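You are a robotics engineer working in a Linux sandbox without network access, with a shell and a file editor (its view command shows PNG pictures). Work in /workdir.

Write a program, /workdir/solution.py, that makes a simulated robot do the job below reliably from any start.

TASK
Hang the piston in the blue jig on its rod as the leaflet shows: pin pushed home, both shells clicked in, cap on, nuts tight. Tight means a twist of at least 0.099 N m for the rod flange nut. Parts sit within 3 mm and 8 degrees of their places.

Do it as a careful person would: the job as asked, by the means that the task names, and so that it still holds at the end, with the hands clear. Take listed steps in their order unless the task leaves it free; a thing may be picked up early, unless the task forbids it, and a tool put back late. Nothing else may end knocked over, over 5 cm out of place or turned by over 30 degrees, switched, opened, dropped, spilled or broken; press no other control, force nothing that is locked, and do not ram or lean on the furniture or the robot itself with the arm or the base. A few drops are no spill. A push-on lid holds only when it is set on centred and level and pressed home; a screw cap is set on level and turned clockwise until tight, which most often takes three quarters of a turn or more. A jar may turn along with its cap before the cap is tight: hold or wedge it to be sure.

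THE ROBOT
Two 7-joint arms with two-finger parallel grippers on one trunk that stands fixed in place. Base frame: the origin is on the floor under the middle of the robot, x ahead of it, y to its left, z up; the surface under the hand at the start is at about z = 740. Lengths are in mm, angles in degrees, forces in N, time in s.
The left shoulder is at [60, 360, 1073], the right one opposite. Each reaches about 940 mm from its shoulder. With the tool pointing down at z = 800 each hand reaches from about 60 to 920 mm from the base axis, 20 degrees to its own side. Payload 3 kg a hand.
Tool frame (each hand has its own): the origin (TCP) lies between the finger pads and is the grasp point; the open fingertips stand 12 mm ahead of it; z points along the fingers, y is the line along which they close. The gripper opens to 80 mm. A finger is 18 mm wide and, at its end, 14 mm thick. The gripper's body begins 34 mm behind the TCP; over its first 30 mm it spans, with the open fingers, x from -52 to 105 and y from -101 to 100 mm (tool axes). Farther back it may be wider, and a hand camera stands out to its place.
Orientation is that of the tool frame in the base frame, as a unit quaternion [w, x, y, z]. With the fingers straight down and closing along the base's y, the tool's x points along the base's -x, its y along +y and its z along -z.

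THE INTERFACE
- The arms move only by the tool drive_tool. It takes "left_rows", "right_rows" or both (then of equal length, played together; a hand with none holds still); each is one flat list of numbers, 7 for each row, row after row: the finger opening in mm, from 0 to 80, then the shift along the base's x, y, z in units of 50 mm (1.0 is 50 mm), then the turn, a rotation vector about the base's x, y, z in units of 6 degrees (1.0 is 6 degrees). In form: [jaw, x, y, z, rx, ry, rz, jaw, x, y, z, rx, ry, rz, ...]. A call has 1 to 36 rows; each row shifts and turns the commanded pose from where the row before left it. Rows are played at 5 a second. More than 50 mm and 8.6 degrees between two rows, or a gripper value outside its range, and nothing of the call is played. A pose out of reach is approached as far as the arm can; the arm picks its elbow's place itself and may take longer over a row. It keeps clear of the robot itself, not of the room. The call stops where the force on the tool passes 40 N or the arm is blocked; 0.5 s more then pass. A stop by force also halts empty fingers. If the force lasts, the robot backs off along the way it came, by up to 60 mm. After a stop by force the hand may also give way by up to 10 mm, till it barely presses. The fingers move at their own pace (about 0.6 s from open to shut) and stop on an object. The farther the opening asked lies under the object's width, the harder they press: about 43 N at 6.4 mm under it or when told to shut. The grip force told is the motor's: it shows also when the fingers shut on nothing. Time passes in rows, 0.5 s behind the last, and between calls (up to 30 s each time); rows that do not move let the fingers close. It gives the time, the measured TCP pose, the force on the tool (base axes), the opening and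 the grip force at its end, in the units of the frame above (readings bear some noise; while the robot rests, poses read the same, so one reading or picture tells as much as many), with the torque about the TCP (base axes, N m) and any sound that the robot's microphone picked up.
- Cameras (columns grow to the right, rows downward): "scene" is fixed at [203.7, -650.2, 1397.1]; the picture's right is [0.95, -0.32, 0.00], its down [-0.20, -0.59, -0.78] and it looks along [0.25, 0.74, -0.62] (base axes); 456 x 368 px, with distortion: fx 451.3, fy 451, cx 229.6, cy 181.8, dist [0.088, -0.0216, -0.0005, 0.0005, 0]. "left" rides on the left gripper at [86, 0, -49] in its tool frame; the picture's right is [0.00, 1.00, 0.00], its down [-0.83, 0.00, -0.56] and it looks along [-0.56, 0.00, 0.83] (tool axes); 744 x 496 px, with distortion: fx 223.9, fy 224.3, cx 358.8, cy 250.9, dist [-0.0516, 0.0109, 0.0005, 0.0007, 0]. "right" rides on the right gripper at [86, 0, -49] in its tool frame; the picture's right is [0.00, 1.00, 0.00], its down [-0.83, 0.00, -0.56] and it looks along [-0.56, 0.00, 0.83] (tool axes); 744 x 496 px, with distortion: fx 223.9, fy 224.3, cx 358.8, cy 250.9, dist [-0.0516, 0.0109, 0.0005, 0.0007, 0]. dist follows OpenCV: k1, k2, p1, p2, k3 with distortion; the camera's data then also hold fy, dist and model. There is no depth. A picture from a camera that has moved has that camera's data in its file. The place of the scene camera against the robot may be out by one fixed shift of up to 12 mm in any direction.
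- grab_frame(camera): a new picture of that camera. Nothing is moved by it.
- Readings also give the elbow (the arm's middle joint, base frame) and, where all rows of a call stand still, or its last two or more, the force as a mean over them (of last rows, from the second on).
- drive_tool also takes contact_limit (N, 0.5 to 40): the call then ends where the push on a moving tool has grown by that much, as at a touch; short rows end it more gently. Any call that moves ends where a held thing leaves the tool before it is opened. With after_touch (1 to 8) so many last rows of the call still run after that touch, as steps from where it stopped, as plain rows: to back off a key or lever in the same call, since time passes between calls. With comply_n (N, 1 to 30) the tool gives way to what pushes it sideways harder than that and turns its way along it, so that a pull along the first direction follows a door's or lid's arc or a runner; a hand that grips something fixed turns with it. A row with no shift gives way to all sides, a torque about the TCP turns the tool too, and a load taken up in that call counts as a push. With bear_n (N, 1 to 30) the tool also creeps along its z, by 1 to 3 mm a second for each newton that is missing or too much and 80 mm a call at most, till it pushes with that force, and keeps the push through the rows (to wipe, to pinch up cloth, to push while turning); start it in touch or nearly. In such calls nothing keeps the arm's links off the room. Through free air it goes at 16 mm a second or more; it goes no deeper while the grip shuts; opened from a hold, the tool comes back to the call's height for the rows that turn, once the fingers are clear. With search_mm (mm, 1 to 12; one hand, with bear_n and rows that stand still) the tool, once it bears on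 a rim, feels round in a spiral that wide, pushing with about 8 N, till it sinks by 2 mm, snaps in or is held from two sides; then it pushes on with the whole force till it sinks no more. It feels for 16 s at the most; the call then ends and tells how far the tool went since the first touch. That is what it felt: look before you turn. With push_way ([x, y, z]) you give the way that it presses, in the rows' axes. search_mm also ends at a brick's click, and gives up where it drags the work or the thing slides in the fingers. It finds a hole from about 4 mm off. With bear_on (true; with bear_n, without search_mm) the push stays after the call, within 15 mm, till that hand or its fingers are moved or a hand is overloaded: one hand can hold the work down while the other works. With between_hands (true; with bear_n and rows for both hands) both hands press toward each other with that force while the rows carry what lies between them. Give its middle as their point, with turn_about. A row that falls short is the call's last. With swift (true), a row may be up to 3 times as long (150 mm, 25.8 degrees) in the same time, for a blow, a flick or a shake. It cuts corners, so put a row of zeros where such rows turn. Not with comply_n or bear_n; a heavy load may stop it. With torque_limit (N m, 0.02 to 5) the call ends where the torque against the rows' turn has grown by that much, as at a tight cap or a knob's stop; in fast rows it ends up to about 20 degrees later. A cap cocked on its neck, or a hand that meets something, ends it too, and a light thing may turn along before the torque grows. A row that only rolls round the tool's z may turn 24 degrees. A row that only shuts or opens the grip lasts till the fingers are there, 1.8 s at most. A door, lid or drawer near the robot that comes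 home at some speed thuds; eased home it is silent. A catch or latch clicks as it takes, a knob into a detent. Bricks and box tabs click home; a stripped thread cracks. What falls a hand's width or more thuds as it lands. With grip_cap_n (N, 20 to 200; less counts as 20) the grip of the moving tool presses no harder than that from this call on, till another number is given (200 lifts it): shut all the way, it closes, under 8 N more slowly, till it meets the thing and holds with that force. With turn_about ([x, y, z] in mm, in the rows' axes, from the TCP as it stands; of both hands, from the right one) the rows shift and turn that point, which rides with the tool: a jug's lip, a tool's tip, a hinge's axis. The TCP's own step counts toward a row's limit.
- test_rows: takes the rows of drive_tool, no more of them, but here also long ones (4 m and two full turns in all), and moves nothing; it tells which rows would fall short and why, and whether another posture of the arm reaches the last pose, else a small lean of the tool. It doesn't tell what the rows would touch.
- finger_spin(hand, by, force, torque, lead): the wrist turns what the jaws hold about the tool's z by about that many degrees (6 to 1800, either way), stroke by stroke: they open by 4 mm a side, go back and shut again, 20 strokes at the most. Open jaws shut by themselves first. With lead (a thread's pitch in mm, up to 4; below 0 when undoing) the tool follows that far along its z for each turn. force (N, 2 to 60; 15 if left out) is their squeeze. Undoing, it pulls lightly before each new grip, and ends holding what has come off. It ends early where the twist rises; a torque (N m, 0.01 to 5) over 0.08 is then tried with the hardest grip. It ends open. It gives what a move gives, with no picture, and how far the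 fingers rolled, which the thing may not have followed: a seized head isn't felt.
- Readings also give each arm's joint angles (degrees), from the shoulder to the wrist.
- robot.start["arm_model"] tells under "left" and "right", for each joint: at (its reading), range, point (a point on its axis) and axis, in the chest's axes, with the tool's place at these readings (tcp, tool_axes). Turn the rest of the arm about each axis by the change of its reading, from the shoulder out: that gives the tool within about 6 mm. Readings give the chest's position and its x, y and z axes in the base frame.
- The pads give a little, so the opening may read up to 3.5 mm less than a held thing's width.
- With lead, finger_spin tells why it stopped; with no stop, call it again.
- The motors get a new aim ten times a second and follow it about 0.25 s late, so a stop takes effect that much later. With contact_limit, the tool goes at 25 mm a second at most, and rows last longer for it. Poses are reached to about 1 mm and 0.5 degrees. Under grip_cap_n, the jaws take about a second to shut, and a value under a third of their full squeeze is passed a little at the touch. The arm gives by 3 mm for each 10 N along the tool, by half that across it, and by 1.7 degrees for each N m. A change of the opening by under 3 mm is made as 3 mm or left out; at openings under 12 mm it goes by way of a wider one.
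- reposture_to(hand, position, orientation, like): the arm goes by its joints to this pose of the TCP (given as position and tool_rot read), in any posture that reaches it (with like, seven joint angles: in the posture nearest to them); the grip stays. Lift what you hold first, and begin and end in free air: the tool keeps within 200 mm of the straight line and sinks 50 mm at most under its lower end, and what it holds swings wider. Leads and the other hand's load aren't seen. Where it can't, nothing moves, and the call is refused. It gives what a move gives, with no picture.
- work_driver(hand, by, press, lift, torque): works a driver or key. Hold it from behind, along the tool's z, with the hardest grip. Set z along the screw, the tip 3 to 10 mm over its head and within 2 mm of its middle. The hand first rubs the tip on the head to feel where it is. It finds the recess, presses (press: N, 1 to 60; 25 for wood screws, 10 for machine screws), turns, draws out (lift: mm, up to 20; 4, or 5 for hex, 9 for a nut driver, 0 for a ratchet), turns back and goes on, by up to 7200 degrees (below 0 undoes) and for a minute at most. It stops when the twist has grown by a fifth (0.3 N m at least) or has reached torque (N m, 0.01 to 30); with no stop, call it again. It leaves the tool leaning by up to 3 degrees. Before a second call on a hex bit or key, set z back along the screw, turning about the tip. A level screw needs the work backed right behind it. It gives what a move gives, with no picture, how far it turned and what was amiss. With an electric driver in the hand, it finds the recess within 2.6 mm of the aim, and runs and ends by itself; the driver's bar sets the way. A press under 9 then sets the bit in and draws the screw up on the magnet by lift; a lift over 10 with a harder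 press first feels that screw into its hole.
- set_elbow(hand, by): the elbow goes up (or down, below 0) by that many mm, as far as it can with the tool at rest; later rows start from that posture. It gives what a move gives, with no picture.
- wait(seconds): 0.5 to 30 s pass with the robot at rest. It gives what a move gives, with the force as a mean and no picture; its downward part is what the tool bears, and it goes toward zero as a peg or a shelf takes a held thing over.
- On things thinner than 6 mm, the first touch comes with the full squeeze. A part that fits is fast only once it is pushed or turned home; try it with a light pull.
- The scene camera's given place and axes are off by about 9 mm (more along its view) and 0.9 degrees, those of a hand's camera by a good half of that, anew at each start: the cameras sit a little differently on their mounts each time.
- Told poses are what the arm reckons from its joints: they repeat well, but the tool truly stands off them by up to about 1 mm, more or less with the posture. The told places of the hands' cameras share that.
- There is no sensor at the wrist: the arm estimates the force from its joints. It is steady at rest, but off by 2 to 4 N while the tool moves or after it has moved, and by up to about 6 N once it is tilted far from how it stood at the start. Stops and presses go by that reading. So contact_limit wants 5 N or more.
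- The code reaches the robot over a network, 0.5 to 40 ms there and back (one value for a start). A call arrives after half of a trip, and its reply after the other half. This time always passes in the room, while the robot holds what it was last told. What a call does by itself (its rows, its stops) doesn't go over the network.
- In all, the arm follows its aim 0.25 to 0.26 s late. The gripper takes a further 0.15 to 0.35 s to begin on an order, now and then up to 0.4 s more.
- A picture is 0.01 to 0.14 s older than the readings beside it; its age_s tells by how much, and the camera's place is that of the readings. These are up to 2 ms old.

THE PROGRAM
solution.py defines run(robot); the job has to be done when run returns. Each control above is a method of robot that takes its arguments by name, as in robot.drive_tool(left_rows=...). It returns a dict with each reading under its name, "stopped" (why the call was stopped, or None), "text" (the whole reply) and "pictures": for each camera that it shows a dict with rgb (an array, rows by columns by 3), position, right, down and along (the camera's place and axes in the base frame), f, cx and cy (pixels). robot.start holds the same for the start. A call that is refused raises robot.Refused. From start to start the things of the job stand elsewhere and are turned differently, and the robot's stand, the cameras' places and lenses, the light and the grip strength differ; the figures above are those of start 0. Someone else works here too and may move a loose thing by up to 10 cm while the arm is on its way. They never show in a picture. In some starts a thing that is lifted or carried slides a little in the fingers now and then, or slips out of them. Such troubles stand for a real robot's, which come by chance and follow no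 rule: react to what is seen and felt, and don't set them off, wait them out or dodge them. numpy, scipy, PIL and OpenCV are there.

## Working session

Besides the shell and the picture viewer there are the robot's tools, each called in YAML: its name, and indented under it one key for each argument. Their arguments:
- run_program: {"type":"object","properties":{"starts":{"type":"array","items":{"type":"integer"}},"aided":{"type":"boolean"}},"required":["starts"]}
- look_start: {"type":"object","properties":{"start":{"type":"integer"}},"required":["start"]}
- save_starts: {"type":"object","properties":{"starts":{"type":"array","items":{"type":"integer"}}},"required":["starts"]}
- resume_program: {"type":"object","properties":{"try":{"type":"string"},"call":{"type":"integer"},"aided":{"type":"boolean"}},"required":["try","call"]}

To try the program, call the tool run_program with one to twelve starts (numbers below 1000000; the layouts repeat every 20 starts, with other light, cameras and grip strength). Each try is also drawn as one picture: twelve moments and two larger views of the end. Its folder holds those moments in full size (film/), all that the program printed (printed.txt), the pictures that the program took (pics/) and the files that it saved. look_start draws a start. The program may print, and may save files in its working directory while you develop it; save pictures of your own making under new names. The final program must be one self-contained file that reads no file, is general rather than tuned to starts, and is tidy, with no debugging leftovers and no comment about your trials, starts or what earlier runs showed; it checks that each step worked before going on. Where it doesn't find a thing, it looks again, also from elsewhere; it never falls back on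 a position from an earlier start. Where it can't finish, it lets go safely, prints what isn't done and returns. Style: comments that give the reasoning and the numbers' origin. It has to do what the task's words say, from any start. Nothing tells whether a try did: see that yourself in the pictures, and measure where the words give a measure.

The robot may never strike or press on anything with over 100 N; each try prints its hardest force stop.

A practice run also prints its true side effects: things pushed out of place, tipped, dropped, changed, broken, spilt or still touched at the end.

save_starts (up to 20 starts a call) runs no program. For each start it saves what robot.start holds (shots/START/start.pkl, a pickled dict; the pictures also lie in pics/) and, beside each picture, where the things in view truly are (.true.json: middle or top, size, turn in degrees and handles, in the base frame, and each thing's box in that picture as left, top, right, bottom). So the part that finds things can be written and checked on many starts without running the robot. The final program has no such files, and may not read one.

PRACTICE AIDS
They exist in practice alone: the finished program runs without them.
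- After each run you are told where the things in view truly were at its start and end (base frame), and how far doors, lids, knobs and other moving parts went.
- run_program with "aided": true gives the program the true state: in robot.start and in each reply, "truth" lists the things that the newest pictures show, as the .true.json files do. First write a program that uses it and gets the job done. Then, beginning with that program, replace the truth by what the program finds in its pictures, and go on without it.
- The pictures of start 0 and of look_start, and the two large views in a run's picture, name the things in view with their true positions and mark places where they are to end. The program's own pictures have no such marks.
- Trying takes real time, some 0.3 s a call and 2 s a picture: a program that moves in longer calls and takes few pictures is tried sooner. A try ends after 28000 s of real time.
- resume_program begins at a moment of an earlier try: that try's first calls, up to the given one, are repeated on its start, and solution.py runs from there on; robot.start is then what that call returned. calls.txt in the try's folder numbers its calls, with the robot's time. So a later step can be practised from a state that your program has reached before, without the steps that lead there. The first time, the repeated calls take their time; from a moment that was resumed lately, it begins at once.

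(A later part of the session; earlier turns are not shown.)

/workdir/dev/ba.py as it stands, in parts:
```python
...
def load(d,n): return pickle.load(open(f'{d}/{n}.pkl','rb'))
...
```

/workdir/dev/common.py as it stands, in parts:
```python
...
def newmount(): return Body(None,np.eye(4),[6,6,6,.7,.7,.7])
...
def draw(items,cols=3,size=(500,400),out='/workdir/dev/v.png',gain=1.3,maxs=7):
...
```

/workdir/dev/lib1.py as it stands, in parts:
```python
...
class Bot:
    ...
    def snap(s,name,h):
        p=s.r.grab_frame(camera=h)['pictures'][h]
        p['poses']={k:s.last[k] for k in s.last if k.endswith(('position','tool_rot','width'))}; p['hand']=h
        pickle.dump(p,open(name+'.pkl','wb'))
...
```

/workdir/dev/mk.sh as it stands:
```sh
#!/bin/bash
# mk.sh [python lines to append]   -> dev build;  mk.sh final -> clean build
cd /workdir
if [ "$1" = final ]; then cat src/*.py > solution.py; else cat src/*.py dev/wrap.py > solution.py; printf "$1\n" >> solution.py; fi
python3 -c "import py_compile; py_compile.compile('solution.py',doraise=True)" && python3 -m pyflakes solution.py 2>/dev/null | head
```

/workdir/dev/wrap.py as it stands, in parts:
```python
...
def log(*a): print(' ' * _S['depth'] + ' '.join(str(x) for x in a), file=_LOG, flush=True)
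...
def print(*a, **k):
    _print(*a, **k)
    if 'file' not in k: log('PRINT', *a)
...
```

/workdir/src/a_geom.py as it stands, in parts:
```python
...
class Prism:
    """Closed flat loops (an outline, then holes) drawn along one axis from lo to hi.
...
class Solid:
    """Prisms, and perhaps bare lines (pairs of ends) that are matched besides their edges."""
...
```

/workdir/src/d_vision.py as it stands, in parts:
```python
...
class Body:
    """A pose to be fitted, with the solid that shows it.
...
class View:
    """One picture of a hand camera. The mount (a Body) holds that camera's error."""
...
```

```bash
cd /workdir && cat src/i_job.py
```

```text
# ---------------------------------------------------------------------------------------------
# The job
# ---------------------------------------------------------------------------------------------

TRIES = 12          # for each step
PITCH = 1.25        # of the studs' M8 thread
BIG_END = shift(0, 0, ROD_LENGTH)


class Seat:
    """A part's place: its pose T in the frame of a host, and the way out of it from there.

    Along that way the part is free at `free`, is fed in down to `stop`, and is in from `enough`.
    """

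    def __init__(self, host, T, free, stop, enough, way=(0, 0, 1)):
        self.host, self.T, self.free, self.stop, self.enough = host, T, free, stop, enough
        self.own_way = np.array(way, float)

    @property
    def way(self):
        return (self.host.T @ self.T)[:3, :3] @ self.own_way

    def at(self, distance):
        return pose(self.way * distance) @ self.host.T @ self.T

    def holds(self, part):
        if part.body is None or part.body.held:
            return False
        off = inv(self.at(0)) @ part.body.T
        out = off[:3, 3] @ self.own_way
        upright = np.max(part.kind.twins[:, :3, :3] @ self.own_way @ off[:3, :3].T @ self.own_way)
        return norm(off[:3, 3] - out * self.own_way) < 4 and out < self.enough + 2 and upright > 0.9


class Job:
    def __init__(self, robot):
        self.rod, self.cap = Part("rod", ROD_KIND), Part("cap", CAP_KIND)
        self.pin = Part("pin", PIN_KIND)
        self.copper = Part("copper shell", SHELL_KIND, copper=True)
        self.silver = Part("silver shell", SHELL_KIND, copper=False)
        self.nuts = [Part("first nut", NUT_KIND), Part("second nut", NUT_KIND)]
        # Large parts are looked for first, since their edges would mislead the search for small.
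        self.scene = Scene([self.rod, self.cap, self.pin, self.copper, self.silver, *self.nuts])
        self.hands = Hands(robot, self.scene)
        self.steps = [
            ("find the jig and the parts", self.look_over),
            ("stand the rod in the piston", self.fit_rod),
            ("push the pin home", self.fit_pin),
            ("click the copper shell into the rod", self.fit_copper),
            ("click the silver shell into the cap", self.fit_silver),
            ("put the cap on", self.fit_cap),
            ("tighten the first nut", lambda: self.fit_nut(self.nuts[0], -STUD_Y)),
            ("turn the piston square again", self.square_up),
            ("tighten the second nut", lambda: self.fit_nut(self.nuts[1], STUD_Y)),
            ("turn the piston square again", self.square_up),
            ("take the hands clear", self.stand_back),
        ]

    def run(self):
        for k, (_, step) in enumerate(self.steps):
            if not self.attempt(step):
                self.attempt(self.stand_back)
                print("Not done:", "; ".join(name for name, _ in self.steps[k:-1]) or "hands clear")
                return
        print("Done: pin home, both shells clicked in, cap on, both nuts tight.")

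    def attempt(self, step):
        self.hands.failed.clear()
        for tried in range(TRIES):
            try:
                if tried:
                    self.hands.recover()
                step()
                return True
            except Setback as setback:
                print(f"Setback: {setback}")
        return False

    # ----- what all parts have in common -----

    def route_to(self, part, seat):
        """What it costs to reach the seat with each grip and arm, and so from each way of lying."""
        kind, finals = part.kind, {}
        i = np.flatnonzero(kind.final)
        efforts = self.hands.efforts(
            self.hands.arms, self.scene.room(part.body), seat.at(max(seat.stop, 0)) @ kind.grips[i],
            kind.width[i], kind.width[i] + LET_GO, seat.way * (seat.free - max(seat.stop, 0)))
        for arm, (effort, _) in efforts.items():
            costs = np.full(len(kind.grips), np.inf)
            costs[i] = effort
            finals[arm] = kind.any_twin(costs)
        to_go, after = kind.route(np.min(list(finals.values()), 0))
        if not np.isfinite(to_go).any():
            self.hands.failed.clear()
            raise Setback(f"there is no room to fit the {part.name}")
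        return Route(to_go, finals, after, lambda T: False)

    def sight(self, host, views):
        """Fit the host anew, from the posture in which the hand will work on it."""
        found = refit(host, views, self.scene.bodies(host), [(0, 0, 0, 0, 0, 5)])
        if found.score < DOUBTFUL:
            if host is self.cap.body:
                self.cap.lose()
            raise Setback("the work is not as it was left")
        host.T = found.T

    def bring(self, part, seat):
        """Bring the part into its seat. Returns the arm that holds it (None if it lay there)."""
        hands = self.hands
        part.seat = seat
        if seat.holds(part):
            return None
        arm = hands.fetch(part, self.route_to(part, seat), lambda: seat.holds(part))
        if arm is None:
            return None
        twins, lowest = part.kind.twins, max(seat.stop, 0)
        option = hands.choose(f"fit the {part.name}", self.scene.room(),
                              seat.at(lowest) @ twins @ inv(part.body.T), {arm: 0}, arm.width,
                              arm.width + LET_GO, seat.way * (seat.free - lowest))

        def tool_at(distance):
            return seat.at(distance) @ twins[option.index] @ inv(part.body.T)

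        def is_in():
            return (arm.tool[:3, 3] - tool_at(0)[:3, 3]) @ seat.way < seat.enough

        for _ in range(3):
            views = hands.inspect(arm, tool_at(seat.free), option.posture)
            hands.check_grip(arm, views[-1])
            self.sight(seat.host, views)
            arm.way_out = tool_at(seat.free)
            arm.glide(arm.way_out)
            arm.creep(tool_at(seat.stop), step=3)
            if not is_in():
                arm.search(-seat.way)
            if is_in():
                return arm
            arm.withdraw()
        raise Setback(f"the {part.name} would not go in")

    def place(self, part, seat):
        """Bring the part into its seat and leave it there."""
        arm = self.bring(part, seat)
        if arm:
            self.hands.let_go(arm, Body(part.solid, seat.at(0), SEATED, seat.at(0)))
        return arm

    def bear_on(self, purpose, host, tools, opening, way, without=None):
        """Bring an empty hand, seeing the host on the way, to `way` off one of these tool poses.

        The poses are in the host's frame. Returns the arm and its pose, in the base frame.
        """
        option = self.hands.choose(purpose, self.scene.room(without), host.T @ np.array(tools),
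                                   dict.fromkeys(self.hands.arms, 0), opening, opening, way)
        arm = option.arm
        arm.set_jaw(opening)
        self.sight(host, self.hands.inspect(arm, pose(way) @ option.tool, option.posture))
        goal = host.T @ tools[option.index]
        arm.way_out = pose(way) @ goal
        arm.glide(arm.way_out)
        return arm, goal

    # ----- the steps -----

    def look_over(self):
        scene, hands = self.scene, self.hands
        for arm in hands.arms:
            arm.glide(raised(arm.aim, scene.floor + 70))
            arm.set_jaw(80)
            arm.mount.T = mount_from_pads(arm.look())
        for arm, y in zip(hands.arms * 2, (80, -80, 280, -280)):
            hands.travel(arm, with_camera_at((520, y, 1170), 0, 20))
            if scene.find_jig(arm.look()):
                views = hands.survey()
                if scene.calibrate(views):
                    scene.take_stock(views)
                    return
        raise Setback("the jig was not found")

    def fit_rod(self):
        # The small end comes to stand on the piston's floor, its bore 0.5 mm under the piston's.
        piston = self.scene.fixed["piston"]
        arm = self.place(self.rod, Seat(piston, shift(0, 0, -0.5), free=42, stop=-4, enough=2.5))
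        rod = Body(ROD, piston.T, (1, 0.3, 0.01, 0.3, 0.3, 2), piston.T)
        if arm:
            rod = refit(rod, [arm.look()], self.scene.bodies(self.rod.body))
            if rod.score < DOUBTFUL:
                self.rod.lose()
                raise Setback("the rod does not stand in the piston")
        self.scene.loose.remove(self.rod)
        self.scene.fixed["rod"] = rod

    def fit_pin(self):
        # The fingers can carry the pin to 21 mm from home, where it is well into the small end.
        piston = self.scene.fixed["piston"]
        seat = Seat(piston, np.eye(4), free=66, stop=21, enough=25, way=(-1, 0, 0))
        if self.place(self.pin, seat):
            self.pin.body.T = seat.at(seat.stop)
        # Home is 2 mm inside the boss. The edge of one finger's tip fits into the bore.
        opening, short = 28, 5
        tools = [shift(-PIN_LENGTH / 2 - short, 0, 0) @ ry(lean) @ TIP_EDGE
                 @ shift(0, side * (opening / 2 + 6.5), 0)
                 for lean in (153, 148) for side in (1, -1)]
        arm, goal = self.bear_on("push the pin", piston, tools, opening, seat.way * 35,
                                 self.pin.body)
        for force in (12, 25):
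            arm.creep(pose(-seat.way * (short + 6)) @ goal, force, step=2)
            left = (arm.tool[:3, 3] - goal[:3, 3]) @ seat.way + short
            if left < 1.5:
                break
        arm.withdraw()
        if left > 2.5:
            raise Setback("the pin sticks")
        self.scene.loose.remove(self.pin)

    def press_tools(self, T):
        """Shut fingertips 4 mm over a shell's hollow: upright, or tilted to pass under the studs.

        They meet the shell with their corners, 8.75 mm (upright) or 13.6 mm to each side.
        """
        upright = [shift(0, 0, 12.2 - 14.4) @ rz(side) @ DOWN for side in (90, -90)]
        tilted = [rz(side) @ shift(0, 0, -11.2) @ ry(135) @ TIP_EDGE @ rz(camera)
                  for side in (0, 180) for camera in (0, 180)]
        return T @ np.array(upright + tilted)

    def shell_seat(self, host, T, free):
        # The shell is let go 7.5 mm high, with the fingertips just over the joint face.
        return Seat(host, T, free, stop=7.5, enough=11.5)

    def click_in(self, shell, seat):
        placer = self.place(shell, seat)
        arm, goal = self.bear_on(f"press the {shell.name}", seat.host, self.press_tools(seat.T), 0,
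                                 UP, shell.body)
        arm.heard = placer.heard if placer else ""
        for force in (12, 22, 30, 38):
            if "snap" not in arm.heard:
                arm.creep(shift(0, 0, -22) @ goal, force, step=2)
        arm.withdraw()
        if "snap" not in arm.heard:
            shell.lose()
            raise Setback(f"the {shell.name} did not click")
        self.scene.loose.remove(shell)

    def fit_copper(self):
        rod = self.scene.fixed["rod"]
        self.click_in(self.copper, self.shell_seat(rod, BIG_END, free=66))
        rod.solid = rod.solid.joined(SHELL, BIG_END[:3, 3])

    def fit_silver(self):
        cap, hands = self.cap, self.hands

        def ready(T):
            """The cap lies bore up on the bench, with room to lay the shell in and to press it."""
            if T[2, 2] > -0.995 or T[2, 3] > self.scene.floor + CAP_HEIGHT + 2:
                return False
            room = self.scene.room(cap.body, self.silver.body)
            laying = shift(0, 0, 7.5) @ T @ rx(180) @ SHELL_KIND.grips[:4]
            options = [hands.easiest(room, tools, dict.fromkeys(hands.arms, 0), 0, 30)
                       for tools in (laying, self.press_tools(T @ rx(180)))]
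            return all(option and option.cost < 4.5 for option in options)

        to_go, after = CAP_KIND.route(np.inf, home=BORE_UP)
        never = dict.fromkeys(hands.arms, np.full(len(after), np.inf))
        hands.fetch(cap, Route(to_go, never, after, ready), lambda: ready(cap.body.T))
        self.click_in(self.silver, self.shell_seat(cap.body, rx(180), free=40))
        cap.solid = cap.body.solid = CAP.joined(shell_solid(-1))

    def fit_cap(self):
        rod = self.scene.fixed["rod"]
        self.place(self.cap, Seat(rod, BIG_END, free=STUD_LENGTH + 10, stop=-4, enough=2.5))
        self.scene.loose.remove(self.cap)
        rod.solid = rod.solid.joined(self.cap.solid, BIG_END[:3, 3])

    def fit_nut(self, nut, y):
        # The nut slips 3.5 mm over the stud's end, 7 mm over the cap, before the thread takes.
        rod = self.scene.fixed["rod"]
        T = BIG_END @ shift(0, y, CAP_HEIGHT)
        seat = Seat(rod, T, free=26, stop=3, enough=8.8)
        arm = self.bring(nut, seat)
        if arm:
            nut.body, arm.part = Body(NUT, arm.tool @ nut.body.T, SEATED, seat.at(0)), None
        else:
            height = (inv(seat.at(0)) @ nut.body.T)[2, 3]
            tools = T @ shift(0, 0, height) @ NUT_KIND.grips[NUT_KIND.final]
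            arm, goal = self.bear_on("turn the nut", rod, tools, 24, UP / 2, nut.body)
            arm.creep(goal)
        grip = inv(nut.body.T) @ arm.tool
        for torque in (0.125, 0.125, 0.11, 0.105):
            stopped = arm.call("finger_spin", hand=arm.side, by=1440, torque=torque, lead=PITCH)
            arm.aim, arm.jaw = arm.tool, arm.width
            nut.body.T = arm.tool @ inv(grip)
            if stopped:
                break
        height = (inv(seat.at(0)) @ nut.body.T)[2, 3]
        arm.set_jaw(24)
        arm.way_out = pose(UP) @ arm.aim
        arm.withdraw()
        if "torque asked for" not in stopped or height > 3:
            nut.lose()
            raise Setback(f"the {nut.name} is not tight ({stopped})")
        self.scene.loose.remove(nut)
        rod.solid = rod.solid.joined(NUT, T[:3, 3])

    def square_up(self):
        """Tightening turns the work till the rod meets the posts. Flat pads turn it back."""
        rod, jig = self.scene.fixed["rod"], self.scene.fixed["jig"]
        tools = [BIG_END @ shift(0, 0, CAP_HEIGHT + 3) @ rz(side) @ DOWN for side in (90, -90)]
        arm, goal = self.bear_on("turn the piston back", rod, tools, 40, UP)
        back = rz(-turn_of(inv(jig.T) @ rod.T)[2])
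        goal = pose(goal[:3, 3], back @ goal)
        if arm.creep(goal):
            raise Setback("the fingers met the cap")
        arm.set_jaw(0)
        arm.set_jaw(40)
        arm.withdraw()
        rod.T = rod.T @ back

    def stand_back(self):
        self.hands.recover()
        for arm in self.hands.arms:
            self.hands.park(arm)


def run(robot):
    Job(robot).run()
```

run_program:
  starts: [0]
  aided: true

```text
start 0: the program ran to its end; ended at 33 s after 28 calls; force stops 0; side effects: none; picture: runs/019_start0/film.png
truly, at the start (base frame, mm): short connecting rod middle [406.0, 174.0, 751.0], turned -149.0 degrees; short wrist pin middle [614.0, -113.0, 757.0], turned -96.0 degrees; rod cap middle [593.0, 78.0, 754.0], turned -42.0 degrees; copper bearing shell middle [570.0, -300.0, 749.0], turned 143.0 degrees; silver bearing shell middle [342.0, 44.0, 749.0], turned 119.0 degrees; rod flange nut middle [326.0, -141.0, 746.0], turned -169.0 degrees; rod flange nut middle [453.0, -159.0, 746.0], turned -152.0 degrees; shell board middle [610.0, -153.0, 751.0], turned 174.0 degrees; leaflet middle [798.0, 22.0, 873.0], turned -82.0 degrees; new piston middle [500.0, 0.0, 779.0], turned -180.0 degrees; scrap tray middle [530.0, -430.0, 755.0], turned -90.0 degrees
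truly, at the end (base frame, mm): short connecting rod middle [406.0, 174.0, 751.0], turned -149.0 degrees; short wrist pin middle [614.0, -113.0, 757.0], turned -96.0 degrees; rod cap middle [593.0, 78.0, 754.0], turned -42.0 degrees; copper bearing shell middle [570.0, -300.0, 749.0], turned 143.0 degrees; silver bearing shell middle [342.0, 44.0, 749.0], turned 119.0 degrees; rod flange nut middle [326.0, -141.0, 746.0], turned -169.0 degrees; rod flange nut middle [453.0, -159.0, 746.0], turned -152.0 degrees; shell board middle [610.0, -153.0, 751.0], turned 174.0 degrees; new piston middle [500.0, 0.0, 779.0], turned -180.0 degrees; leaflet middle [798.0, 22.0, 873.0], turned -82.0 degrees; scrap tray middle [530.0, -430.0, 755.0], turned -90.0 degrees
stock
    self.locate(part, views, self.beside_jig(-20, -50), (260, 360))
    ~~~~~~~~~~~^^^^^^^^^^^^^^^^^^^^^^^^^^^^^^^^^^^^^^^^^^^^^^^^^^^^
  File "solution.py", line 1983, in g
    x = after(r, *a, **k); dt = time.process_time() - t
  File "solution.py", line 2019, in _located
    return 'locate %s half %s: %s up %s score %.2f %s %s' % (part.name, half, m.round(1).tolist(), b.T[2, :3].round(2).tolist(), b.score, 'LEAN' * (b.prior[2] == 5), _true(part.name, m))
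                                                                                                                                          ~~~~~~~^~~~~~~~~~~~~~~~~~~
TypeError: can't multiply sequence by non-int of type 'numpy.bool'

calls 28 views 13 time 33 cpu 15
```

```bash
cd /workdir && sed -i "s/'LEAN' \* (b.prior\[2\] == 5)/'LEAN' * bool(b.prior[2] == 5)/" dev/wrap.py && dev/mk.sh "TRIES=3" && cat runs/019_start0/log.txt | cut -c1-260
```

```text
=== look_over
 #1 t1 l drive [494.9, 236.3, 1080.3] w 80.0 F [-0.3, 0.6, -0.1] J [7, -17, 8, 136, 3, 61, 14]    
 view 1
 #3 t3 r drive [631.6, -177.5, 1080.1] w 80.0 F [-0.6, -1.5, -0.7] J [14, 9, 4, 106, -1, 65, 18]    
 view 2
 #5 t6 r repos [279.3, -520.5, 1099.6] w 80.0 F [0.2, -1.2, 0.4] J [-18, -56, -14, 159, -12, 77, -24]    
 #6 t8 l repos [584.2, 79.5, 1094.8] w 80.0 F [0.0, -0.9, 1.0] J [13, 20, 14, 87, 4, 92, 27]    
 view 3
 SURVEY
  #8 t10 l repos [455.1, 47.9, 944.6] w 80.0 F [-1.4, -2.0, 0.5] J [17, 11, 18, 123, 9, 63, 30]    
  view 4
  #10 t12 l drive [455.0, 198.6, 944.4] w 80.0 F [-1.1, -0.7, 1.7] J [9, 0, 11, 136, 8, 63, 15]    
  view 5
  #12 t14 l repos [552.8, 152.0, 944.7] w 80.0 F [-2.2, -1.2, 0.2] J [16, 16, 11, 115, -15, 67, -25]    
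  view 6
  #14 t16 l drive [501.6, 13.9, 949.6] w 80.0 F [-0.2, -0.9, 0.3] J [26, 18, 20, 114, -32, 65, -46]    
  view 7
  #16 t18 l repos [555.7, 65.2, 971.5] w 80.0 F [-0.8, -0.4, 0.7] J [18, 12, 13, 119, -4, 49, 3]    
  view 8
  #18 t20 l repos [279.8, 520.6, 1099.8] w 80.0 F [0.1, -0.2, 1.1] J [-18, -56, -15, 159, -12, 77, -24]    
  #19 t24 r repos [455.1, -113.0, 944.4] w 80.0 F [-1.5, -1.2, -1.3] J [15, 6, 14, 129, 9, 63, 24]    
  view 9
  #21 t26 r drive [455.7, -261.4, 943.8] w 80.0 F [-0.8, -2.1, -1.3] J [6, -2, 6, 139, 5, 63, 9]    
  view 10
  #23 t29 r repos [552.8, -217.0, 944.1] w 80.0 F [-0.7, -1.5, -1.0] J [10, 12, 10, 121, -17, 64, -30]    
  view 11
  #25 t31 r drive [500.7, -78.7, 949.3] w 80.0 F [-0.1, -1.4, 0.1] J [20, 10, 20, 125, -32, 59, -50]    
  view 12
  #27 t33 r repos [555.7, -130.3, 970.9] w 80.0 F [-1.6, -0.1, -0.9] J [12, 7, 13, 126, -2, 48, -4]    
  view 13
 calibrate True jig [500.6, 0.0, 740.0] piston [500.8, -0.1, 783.0] 0.69 0.51 mounts [array([-1.4,  3.2, -0.1, -0.1,  0.2,  0.5]), array([ -4.1,   4.6, -11. ,   0.2,   0.5,   0. ])] 
 fixtures [('leaflet', '[700.1, 8.6, 738.3]', 0.77), ('tray', '[531.7, -431.2, 738.2]', 0.66), ('board', '[612.0, -153.8, 739.2]', 0.57)] (cpu 9s)
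PRINT stock
    self.locate(part, views, self.beside_jig(-20, -50), (260, 360))
    ~~~~~~~~~~~^^^^^^^^^^^^^^^^^^^^^^^^^^^^^^^^^^^^^^^^^^^^^^^^^^^^
  File "solution.py", line 1983, in g
    x = after(r, *a, **k); dt = time.process_time() - t
  File "solution.py", line 2019, in _located
    return 'locate %s half %s: %s up %s score %.2f %s %s' % (part.name, half, m.round(1).tolist(), b.T[2, :3].round(2).tolist(), b.score, 'LEAN' * (b.prior[2] == 5), _true(part.name, m))
                                                                                                                                          ~~~~~~~^~~~~~~~~~~~~~~~~~~
TypeError: can't multiply sequence by non-int of type 'numpy.bool'

PRINT calls 28 views 13 time 33 cpu 15
```

run_program:
  starts: [0]
  aided: true

```text
start 0: the program ran to its end; ended at 302 s after 192 calls; force stops 0; side effects: none; picture: runs/020_start0/film.png
truly, at the start (base frame, mm): short connecting rod middle [406.0, 174.0, 751.0], turned -149.0 degrees; short wrist pin middle [614.0, -113.0, 757.0], turned -96.0 degrees; rod cap middle [593.0, 78.0, 754.0], turned -42.0 degrees; copper bearing shell middle [570.0, -300.0, 749.0], turned 143.0 degrees; silver bearing shell middle [342.0, 44.0, 749.0], turned 119.0 degrees; rod flange nut middle [326.0, -141.0, 746.0], turned -169.0 degrees; rod flange nut middle [453.0, -159.0, 746.0], turned -152.0 degrees; shell board middle [610.0, -153.0, 751.0], turned 174.0 degrees; leaflet middle [798.0, 22.0, 873.0], turned -82.0 degrees; new piston middle [500.0, 0.0, 779.0], turned -180.0 degrees; scrap tray middle [530.0, -430.0, 755.0], turned -90.0 degrees
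truly, at the end (base frame, mm): short connecting rod middle [499.0, 1.0, 851.0], turned 180.0 degrees; short wrist pin middle [607.0, -111.0, 758.0], turned -96.0 degrees; rod cap middle [593.0, 78.0, 754.0], turned -42.0 degrees; copper bearing shell middle [570.0, -300.0, 749.0], turned 143.0 degrees; silver bearing shell middle [342.0, 44.0, 749.0], turned 119.0 degrees; rod flange nut middle [326.0, -141.0, 746.0], turned -169.0 degrees; rod flange nut middle [453.0, -159.0, 746.0], turned -152.0 degrees; wear plate middle [350.0, -545.0, 743.0], turned -90.0 degrees; pump cover middle [350.0, -695.0, 755.0], turned -90.0 degrees; hex key middle [350.0, -835.0, 788.0], turned -90.0 degrees; scrap tray middle [530.0, -430.0, 755.0], turned -90.0 degrees; cover screw middle [462.0, -760.0, 766.0], turned -90.0 degrees
Setback: the pin slipped out of the fingers
Setback: there is no room to grip the pin
Setback: there is no room to grip the pin
Not done: push the pin home; click the copper shell into the rod; click the silver shell into the cap; put the cap on; tighten the first nut; turn the piston square again; tighten the second nut; turn the piston square again
calls 192 views 59 time 302 cpu 91
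```

```bash
cd /workdir && cat > dev/lg.sh <<'EOF'
#!/bin/bash
# lg.sh RUN [from-pattern] : compact log (no joints, no plain moves)
f=$(ls -d runs/$1*/log.txt | head -1)
sed -E 's/ J \[[^]]*\]//; s/ +$//; s/, /,/g; s/ F \[[^]]*\]$//' $f | awk -v p="$2" 'p==""||$0~p{s=1} s' | cut -c1-${W:-230}
EOF
chmod +x dev/lg.sh; dev/lg.sh 020 calibrate | head -150
```

```text
 calibrate True jig [500.6,-0.0,740.0] piston [500.8,-0.2,783.0] 0.70 0.50 mounts [array([-1.4, 3.3,-0.2,-0.1, 0.2, 0.5]),array([ -4.4,  4.6,-11. ,  0.2,  0.6, -0. ])]
 fixtures [('leaflet','[700.0,8.6,738.3]',0.77),('tray','[531.8,-431.3,738.3]',0.66),('board','[611.8,-153.7,739.4]',0.57)] (cpu 10s)
 locate rod half (260,360): [406.9,173.7,750.6] up [-1.0,0.0,0.0] score 0.64  TRUE-est [-0.9,0.3,0.4] tilt 90 yaw -149.0
 locate cap half (260,360): [593.5,78.2,754.0] up [0.0,-0.0,-1.0] score 0.59  TRUE-est [-0.5,-0.2,-0.0] tilt 0 yaw -42.0 (cpu 6s)
 locate pin half (260,360): [615.8,-113.9,756.4] up [-0.0,0.0,1.0] score 0.43  TRUE-est [-1.8,0.9,0.6] tilt 90 yaw -96.0 (cpu 8s)
 locate copper shell half (260,360): [569.9,-300.9,748.6] up [-1.0,-0.0,0.0] score 0.67  TRUE-est [0.1,0.9,0.4] tilt 90 yaw 143.0 (cpu 6s)
 locate silver shell half (260,360): [342.5,43.8,748.3] up [-1.0,-0.0,-0.0] score 0.52  TRUE-est [-0.5,0.2,0.7] tilt 90 yaw 119.0 (cpu 7s)
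 locate first nut half (260,360): [453.2,-159.3,745.9] up [-0.0,-0.0,1.0] score 0.42  TRUE-est [-0.2,0.3,0.1] tilt 0 yaw -152.0 (cpu 12s)
 locate second nut half (260,360): [326.7,-141.3,745.7] up [0.0,-0.0,-1.0] score 0.41  TRUE-est [-0.7,0.3,0.3] tilt 0 yaw -169.0 (cpu 12s)
=== fit_rod
 APPROACH rod to_go [12.7]
  #29 t62 r drive [554.9,-129.4,971.2] w 41.0
  #30 t65 r repos [337.2,142.3,940.8] w 41.0
  #31 t67 r drive [337.4,142.7,816.0] w 41.0
  view 14
  #33 t68 r drive [401.3,170.7,800.5] w 41.0
  view 15
  locate rod half (25,25): [407.9,174.5,751.1] up [-1.0,0.0,0.0] score 0.64  TRUE-est [-1.9,-0.5,-0.1] tilt 90 yaw -149.0
  #35 t73 r repos [400.7,247.8,841.9] w 41.0
  view 16
  #37 t74 r drive [422.4,180.8,794.7] w 41.0
  view 17
  locate rod half (25,25): [407.2,174.0,751.5] up [-1.0,-0.0,0.0] score 0.64  TRUE-est [-1.2,0.0,-0.5] tilt 90 yaw -149.0
 PICK rod right grip 0 cost 11.3 [400.1,170.8,756.6] tilt 32 yaw 24
  #39 t75 r drive [421.3,180.2,794.6] w 41.0
  #40 t78 r drive{'contact_limit': 8.0} [400.0,170.8,756.3] w 41.0
  #41 t80 r drive [399.9,170.8,756.3] w 22.8
  #42 t81 r drive [400.3,170.9,801.4] w 22.8
 CHOSE to fit the rod: right #1 cost 2.7 [505.5,-0.1,842.5] tilt 58 yaw -180
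 #43 t83 r drive [399.9,170.4,925.9] w 22.8
 #44 t88 r repos [481.1,-0.2,951.7] w 22.8
 view 18
 #46 t89 r drive [505.6,-0.5,884.5] w 22.8
 view 19
 refit rod held score 0.52 moved [-0.3,-0.0,-0.2] [-0.2,-1.9,0.2] at [502.8,-0.6,892.2] TRUE-est [-2.8,0.6,0.8] tilt 1 yaw -180.0
 refit piston  score 0.54 moved [1.5,0.7,-0.0] [0.0,-0.0,-0.1] at [502.3,0.5,779.0] TRUE-est [-2.3,-0.5,0.0] tilt 0 yaw -180.0
 #48 t91 r drive [507.2,0.1,883.6] w 22.8
 #49 t93 r drive{'contact_limit': 8.0} [506.5,0.1,871.1] w 22.8 F [-2.0,0.3,-3.8]  stopped in row 7 (right hand): the force on the to
 #50 t110 r drive{'bear_n': 10,'search_mm': 3.5} [509.7,2.0,870.5] w 22.7 F [-3.0,2.0,3.4]   {'the right tool went since the first touch': [1.9,1.1,-0.2]}
 #51 t111 r drive [507.7,-0.3,882.6] w 22.7
 #52 t112 r drive [506.9,1.2,884.1] w 22.7
 #53 t113 r drive [480.4,0.2,951.5] w 22.7
 view 20
 #55 t114 r drive [507.4,1.3,884.2] w 22.7
 view 21
 refit rod held score 0.52 moved [-0.0,-0.2,-0.3] [0.2,2.1,-0.4] at [503.8,1.2,891.7] TRUE-est [-1.8,-0.2,0.3] tilt 3 yaw -180.0
 refit piston  score 0.54 moved [0.3,-0.3,-0.0] [-0.0,-0.0,-0.4] at [502.6,0.2,779.0] TRUE-est [-2.6,-0.2,0.0] tilt 0 yaw 180.0
 #57 t116 r drive [506.8,0.5,884.0] w 22.7
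 #58 t118 r drive{'contact_limit': 8.0} [506.9,0.2,870.9] w 22.7 F [-0.6,0.2,-4.9]  stopped in row 7 (right hand): the force on the to
 #59 t135 r drive{'bear_n': 10,'search_mm': 3.5} [508.4,2.1,870.6] w 22.7 F [-3.3,0.2,1.6]   {'the right tool went since the first touch': [1.3,1.5,-0.2]}
 #60 t136 r drive [507.7,-1.5,881.3] w 22.7
 #61 t136 r drive [507.2,0.8,884.9] w 22.7
 #62 t138 r drive [483.1,0.4,952.0] w 22.7
 view 22
 #64 t139 r drive [507.1,1.4,884.5] w 22.7
 view 23
 refit rod held score 0.51 moved [-0.2,0.0,-0.2] [0.1,3.9,-0.3] at [503.3,1.2,892.2] TRUE-est [-1.3,-0.2,0.8] tilt 4 yaw 180.0
 refit piston  score 0.52 moved [-0.1,-0.1,-0.0] [-0.0,-0.0,-0.3] at [502.6,0.1,779.0] TRUE-est [-2.6,-0.1,0.0] tilt 0 yaw 179.0
 #66 t141 r drive [507.1,0.3,884.4] w 22.7
 #67 t143 r drive{'contact_limit': 8.0} [507.1,0.3,870.4] w 22.7 F [-0.9,0.0,-4.9]  stopped in row 7 (right hand): the force on the to
 #68 t151 r drive{'bear_n': 10,'search_mm': 3.5} [503.2,1.0,842.4] w 22.7 F [-2.1,-1.0,-4.9]  stopped in row 2 (right hand): it sank and bears again,or is held from two sides; the commanded pose is now the measured one {'the right
 #69 t153 r drive [503.1,1.0,842.4] w 30.7
 #70 t154 r drive [543.2,0.8,862.6] w 30.7
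 view 24
 refit rod  score 0.55 moved [-1.6,0.7,-0.0] [-0.1,-0.0,2.3] at [500.9,0.9,851.5] TRUE-est [-1.9,0.1,-0.5] tilt 0 yaw 180.0
=== fit_pin
 APPROACH pin to_go [14.3 11.5]
  #72 t155 r drive [543.0,0.7,863.1] w 41.7
  #73 t157 r drive [543.4,1.0,970.1] w 41.7
  #74 t162 r repos [632.0,-116.2,970.1] w 41.7
  #75 t163 r drive [631.9,-115.9,845.6] w 41.7
  view 25
  #77 t164 r drive [571.0,-109.7,806.9] w 41.7
  view 26
  locate pin half (25,25): [615.5,-113.9,756.4] up [-0.0,0.0,1.0] score 0.38  TRUE-est [-1.5,0.9,0.6] tilt 90 yaw -96.0
 PICK pin right grip 2 cost 17.8 [586.6,-111.0,764.4] tilt 20 yaw -6
  #79 t166 r drive [571.4,-110.0,806.9] w 41.7
  #80 t169 r drive{'contact_limit': 8.0} [586.7,-111.5,764.9] w 41.7
  #81 t171 r drive [587.1,-111.2,765.1] w 16.7
  #82 t172 r drive [586.8,-111.0,809.7] w 0.0 F [1.4,-1.0,0.0]  stopped in row 2 (right hand): the held thing left the tool; the commanded pose is now the measured one  SETBACK the pin slipped out of the fingers
PRINT Setback: the pin slipped out of the fingers
RECOVER
=== fit_pin
 LOOK_AROUND
  #83 t174 r drive [586.7,-111.1,809.8] w 79.6
  #84 t176 r repos [642.5,-113.5,857.4] w 79.6
  view 27
  #86 t179 r repos [612.3,-124.3,860.4] w 79.6
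  view 28
  #88 t180 r drive [612.1,-124.2,881.6] w 79.6
  #89 t183 r repos [622.6,-139.9,881.9] w 79.6
  #90 t184 r drive [621.7,-139.8,857.6] w 79.6
  view 29
 locate pin half (150,150): [608.8,-114.3,749.1] up [-0.0,-0.0,1.0] score 0.48  TRUE-est [-1.8,3.3,8.9] tilt 91 yaw -96.0
 APPROACH pin to_go [14.3 11.5]
  LOOK_AROUND
   #92 t186 r repos [636.4,-114.2,856.7] w 79.6
   view 30
   #94 t187 r drive [635.9,-114.1,881.8] w 79.6
   #95 t190 r repos [605.6,-124.5,882.6] w 79.6
   #96 t190 r drive [605.4,-124.8,859.6] w 79.6
   view 31
   #98 t191 r drive [605.4,-125.2,882.1] w 79.6
   #99 t194 r repos [616.2,-140.7,882.4] w 79.6
   #100 t195 r drive [616.4,-140.7,857.8] w 79.6
   view 32
  locate pin half (25,25): [608.6,-114.5,749.2] up [-0.0,-0.0,1.0] score 0.42  TRUE-est [-1.6,3.5,8.8] tilt 91 yaw -96.0
  LOOK_AROUND
   #102 t198 r repos [635.8,-114.7,857.0] w 79.6
   view 33
   #104 t199 r drive [636.2,-115.0,881.6] w 79.6
   #105 t201 r repos [605.7,-125.5,882.2] w 79.6
   #106 t202 r drive [606.3,-125.1,860.3] w 79.6
   view 34
   #108 t203 r drive [605.8,-124.9,882.5] w 79.6
   #109 t206 r repos [616.4,-141.0,882.1] w 79.6
   #110 t207 r drive [615.8,-141.1,857.8] w 79.6
   view 35
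  locate pin half (25,25): [609.0,-114.2,749.3] up [-0.0,-0.0,1.0] score 0.44  TRUE-est [-2.0,3.2,8.7] tilt 91 yaw -96.0
  LOOK_AROUND
   #112 t209 r repos [636.5,-114.7,857.1] w 79.6
   view 36
   #114 t210 r drive [636.1,-114.9,881.9] w 79.6
   #115 t212 r repos [606.3,-125.0,882.0] w 79.6
   #116 t213 r drive [605.8,-124.6,860.2] w 79.6
   view 37
   #118 t214 r drive [605.8,-125.2,882.0] w 79.6
   #119 t217 r repos [616.0,-140.8,882.5] w 79.6
   #120 t218 r drive [616.2,-141.3,857.7] w 79.6
   view 38
  locate pin half (25,25): [609.2,-114.4,749.4] up [0.0,-0.0,1.0] score 0.41  TRUE-est [-2.2,3.4,8.6] tilt 91 yaw -96.0
  LOOK_AROUND
   #122 t221 r repos [636.9,-114.4,857.2] w 79.6
   view 39
   #124 t222 r drive [636.7,-114.2,881.8] w 79.6
   #125 t224 r repos [606.2,-125.0,882.5] w 79.6
   #126 t224 r drive [606.5,-124.4,860.2] w 79.6
   view 40
   #128 t226 r drive [605.9,-125.3,882.0] w 79.6
   #129 t229 r repos [616.6,-140.9,882.4] w 79.6
   #130 t230 r drive [616.8,-141.3,857.9] w 79.6
   view 41
  locate pin half (25,25): [609.0,-114.6,749.5] up [0.0,-0.0,1.0] score 0.45  TRUE-est [-2.0,3.6,8.5] tilt 91 yaw -96.0
  LOOK_AROUND
   #132 t232 r repos [636.5,-114.5,856.5] w 79.6
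   view 42
   #134 t233 r drive [635.8,-115.0,882.2] w 79.6
   #135 t235 r repos [606.1,-124.7,882.3] w 79.6
   #136 t236 r drive [606.1,-124.7,859.9] w 79.6
   view 43
```

```bash
cd /workdir && cat dev/common.py; ls runs/020_start0 | head -30; ls dev; python3 -c "
import pickle;d=pickle.load(open('runs/020_start0/v019.pkl','rb'));print(d['pic']);print(d['truth'][:2])"
```

```text
import sys,pickle,glob,json,time,os
G={}
def build(*extra):
    fs=sorted(glob.glob('/workdir/src/*.py'))
    return ''.join(open(f).read() for f in fs)
for f in sorted(glob.glob('/workdir/src/*.py')): exec(compile(open(f).read(),f,'exec'),globals())
np.set_printoptions(suppress=True,precision=2,linewidth=170)
def newmount(): return Body(None,np.eye(4),[6,6,6,.7,.7,.7])
def loadview(d,n,mounts):
    p=pickle.load(open(f'{d}/{n}.pkl','rb')); h=p['hand']; q=p['poses'][h+'_tool_rot']
    v=View(p,pose(p['poses'][h+'_position'],Rotation.from_quat([*q[1:],q[0]]).as_matrix()),p['poses'][h+'_width'],mounts[h]); v.n=n; v.raw=p['rgb']; return v
def truth(s):
    T={}
    for c in ['scene','right','left']:
        for t in json.load(open(f'/workdir/shots/{s%20}/pics/000_{c}.true.json'))['things']: T.setdefault((t['name'],tuple(t['centre'])),t)
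    return list(T.values())
def draw(items,cols=3,size=(500,400),out='/workdir/dev/v.png',gain=1.3,maxs=7):
    # items: (view, bodies[, title])
    ims=[]
    for it in items:
        v,bs=it[:2]
        uvs=[edge_points(b,v,bs,2.0)[1] for b in bs]
        uv=np.vstack([u for u in uvs]+[np.zeros((0,2))])
        if len(uv)==0: uv=np.array([[0,0],v.size])
        c=(uv.max(0)+uv.min(0))/2; s=min(maxs,(np.array(size)/((uv.max(0)-uv.min(0))*1.15+10)).min())
        M=np.array([[-s,0,size[0]/2+s*c[0]],[0,-s,size[1]/2+s*c[1]]])
        im=cv2.warpAffine(np.clip(v.rgb[:,:,::-1]*gain,0,255).astype(np.uint8),M,size,flags=cv2.INTER_CUBIC)
        for u,col in zip(uvs,[(0,255,0),(0,0,255),(255,255,0),(255,0,255),(0,255,255)]*5):
            for q in u@M[:,:2].T+M[:,2]: cv2.rectangle(im,(int(round(q[0])),int(round(q[1]))),(int(round(q[0]))+(s>3),int(round(q[1]))+(s>3)),col,-1)
        cv2.putText(im,str(it[2]) if len(it)>2 else getattr(v,'n',''),(4,14),0,0.5,(0,255,255)); ims.append(im)
    while len(ims)%cols: ims.append(ims[0]*0)
    cv2.imwrite(out,np.vstack([np.hstack(ims[i:i+cols]) for i in range(0,len(ims),cols)]))
calls.txt
film
film.png
log.txt
pics
printed.txt
s013_loc_cap.pkl
s013_loc_copper_shell.pkl
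s013_loc_first_nut.pkl
s013_loc_pin.pkl
s013_loc_rod.pkl
s013_loc_second_nut.pkl
s013_loc_silver_shell.pkl
s015_loc_rod.pkl
s017_loc_rod.pkl
s019_refit_piston.pkl
s019_refit_rod_held.pkl
s021_refit_piston.pkl
s021_refit_rod_held.pkl
s023_refit_piston.pkl
s023_refit_rod_held.pkl
s024_refit_rod.pkl
s026_loc_pin.pkl
s029_loc_pin.pkl
s032_loc_pin.pkl
s035_loc_pin.pkl
s038_loc_pin.pkl
s041_loc_pin.pkl
s044_loc_pin.pkl
s047_loc_pin.pkl
ba.py
c0.npy
cal0.pkl
cal1.pkl
common.py
e1.py
e10.py
e11.py
e12.py
e13.py
e14.py
e15.py
e16.py
e17.py
e2.py
e3.py
e4.py
e5.py
e6.py
e7.py
e8.py
e9.py
jig.pkl
lay.py
lg.sh
lib0.py
lib1.py
m_brd.py
m_jig.py
m_rod.py
meas.py
mk.sh
mos.png
mos.py
o1.py
show.py
src_old
t_ag.py
t_cal.py
t_find.py
t_kind.py
t_leaf.py
t_mos.py
t_pad.py
t_parts.py
t_pin.py
t_rank.py
v.png
v1.png
v2.png
v3.png
wrap.py
{'position': array([593.6,   0. , 837.1]), 'right': array([ 0.0016, -1.    , -0.0045]), 'down': array([ 0.0392, -0.0044,  0.9992]), 'along': array([-0.9992, -0.0018,  0.0392]), 'f': 223.9, 'cx': 358.8, 'cy': 250.9, 'fy': 224.3, 'dist': array([-0.0516,  0.0109,  0.0005,  0.0007,  0.    ]), 'model': 'radial', 'age_s': 0.046}
[{'name': 'short connecting rod', 'centre': [500.0, 0.0, 893.0], 'size': [22.0, 77.0, 164.0], 'yaw': -180.0, 'tilt': 1, 'foot_top_z': [811.0, 975.0]}, {'name': 'short wrist pin', 'centre': [614.0, -113.0, 757.0], 'size': [18.0, 18.0, 56.0], 'yaw': -96.0, 'tilt': 90, 'foot_top_z': [748.0, 766.0]}]
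```

```bash
cd /workdir && cat >> dev/common.py <<'EOF'
def rundir(r): return sorted(glob.glob(f'/workdir/runs/{r}*'))[0]
_M={}
def rview(r,n,mounts=None):
    d=rundir(r); p=pickle.load(open(f'{d}/v{n:03d}.pkl','rb'))
    pic=dict(p['pic']); pic['rgb']=cv2.imread(f'{d}/v{n:03d}.jpg')[:,:,::-1]
    if mounts is None: m=newmount(); m.T=p['mount'].copy()
    else: m=mounts[p['side']]
    v=View(pic,p['tool'],p['opening'],m); v.n=n; v.side=p['side']; v.truth=p['truth']; v.logged=p['mount']; return v
def unpack(t):
    name,T,held,prisms,lines,prior,frame,pivot=t
    b=Body(Solid(*[Prism(a,lo,hi,*loops,drawn=dr,floor=fl) for a,lo,hi,loops,dr,fl in prisms],lines=lines),T,prior,frame,pivot,held); b.name=name; return b
def rsnap(r,pat):
    f=sorted(glob.glob(f'{rundir(r)}/s{pat}*.pkl'))[0]; d=pickle.load(open(f,'rb'))
    return [rview(r,n) for n in d['views']],[unpack(t) for t in d['bodies']],[unpack(t) for t in d['others']]
EOF
cat > dev/snap.py <<'EOF'
# snap.py RUN pat [pat..]: overlay of the fitted bodies on the snapshot's views
exec(open('/workdir/dev/common.py').read())
items=[]
for pat in sys.argv[2:]:
    vs,bs,os_=rsnap(sys.argv[1],pat)
    items+=[(v,bs[:1],f'{pat} v{v.n}') for v in vs[-3:]]
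draw(items,cols=min(3,len(items)),size=(620,500))
EOF
python3 dev/snap.py 020 019_refit_piston 019_refit_rod 024_refit 029_loc
```

```text
(no output)
```

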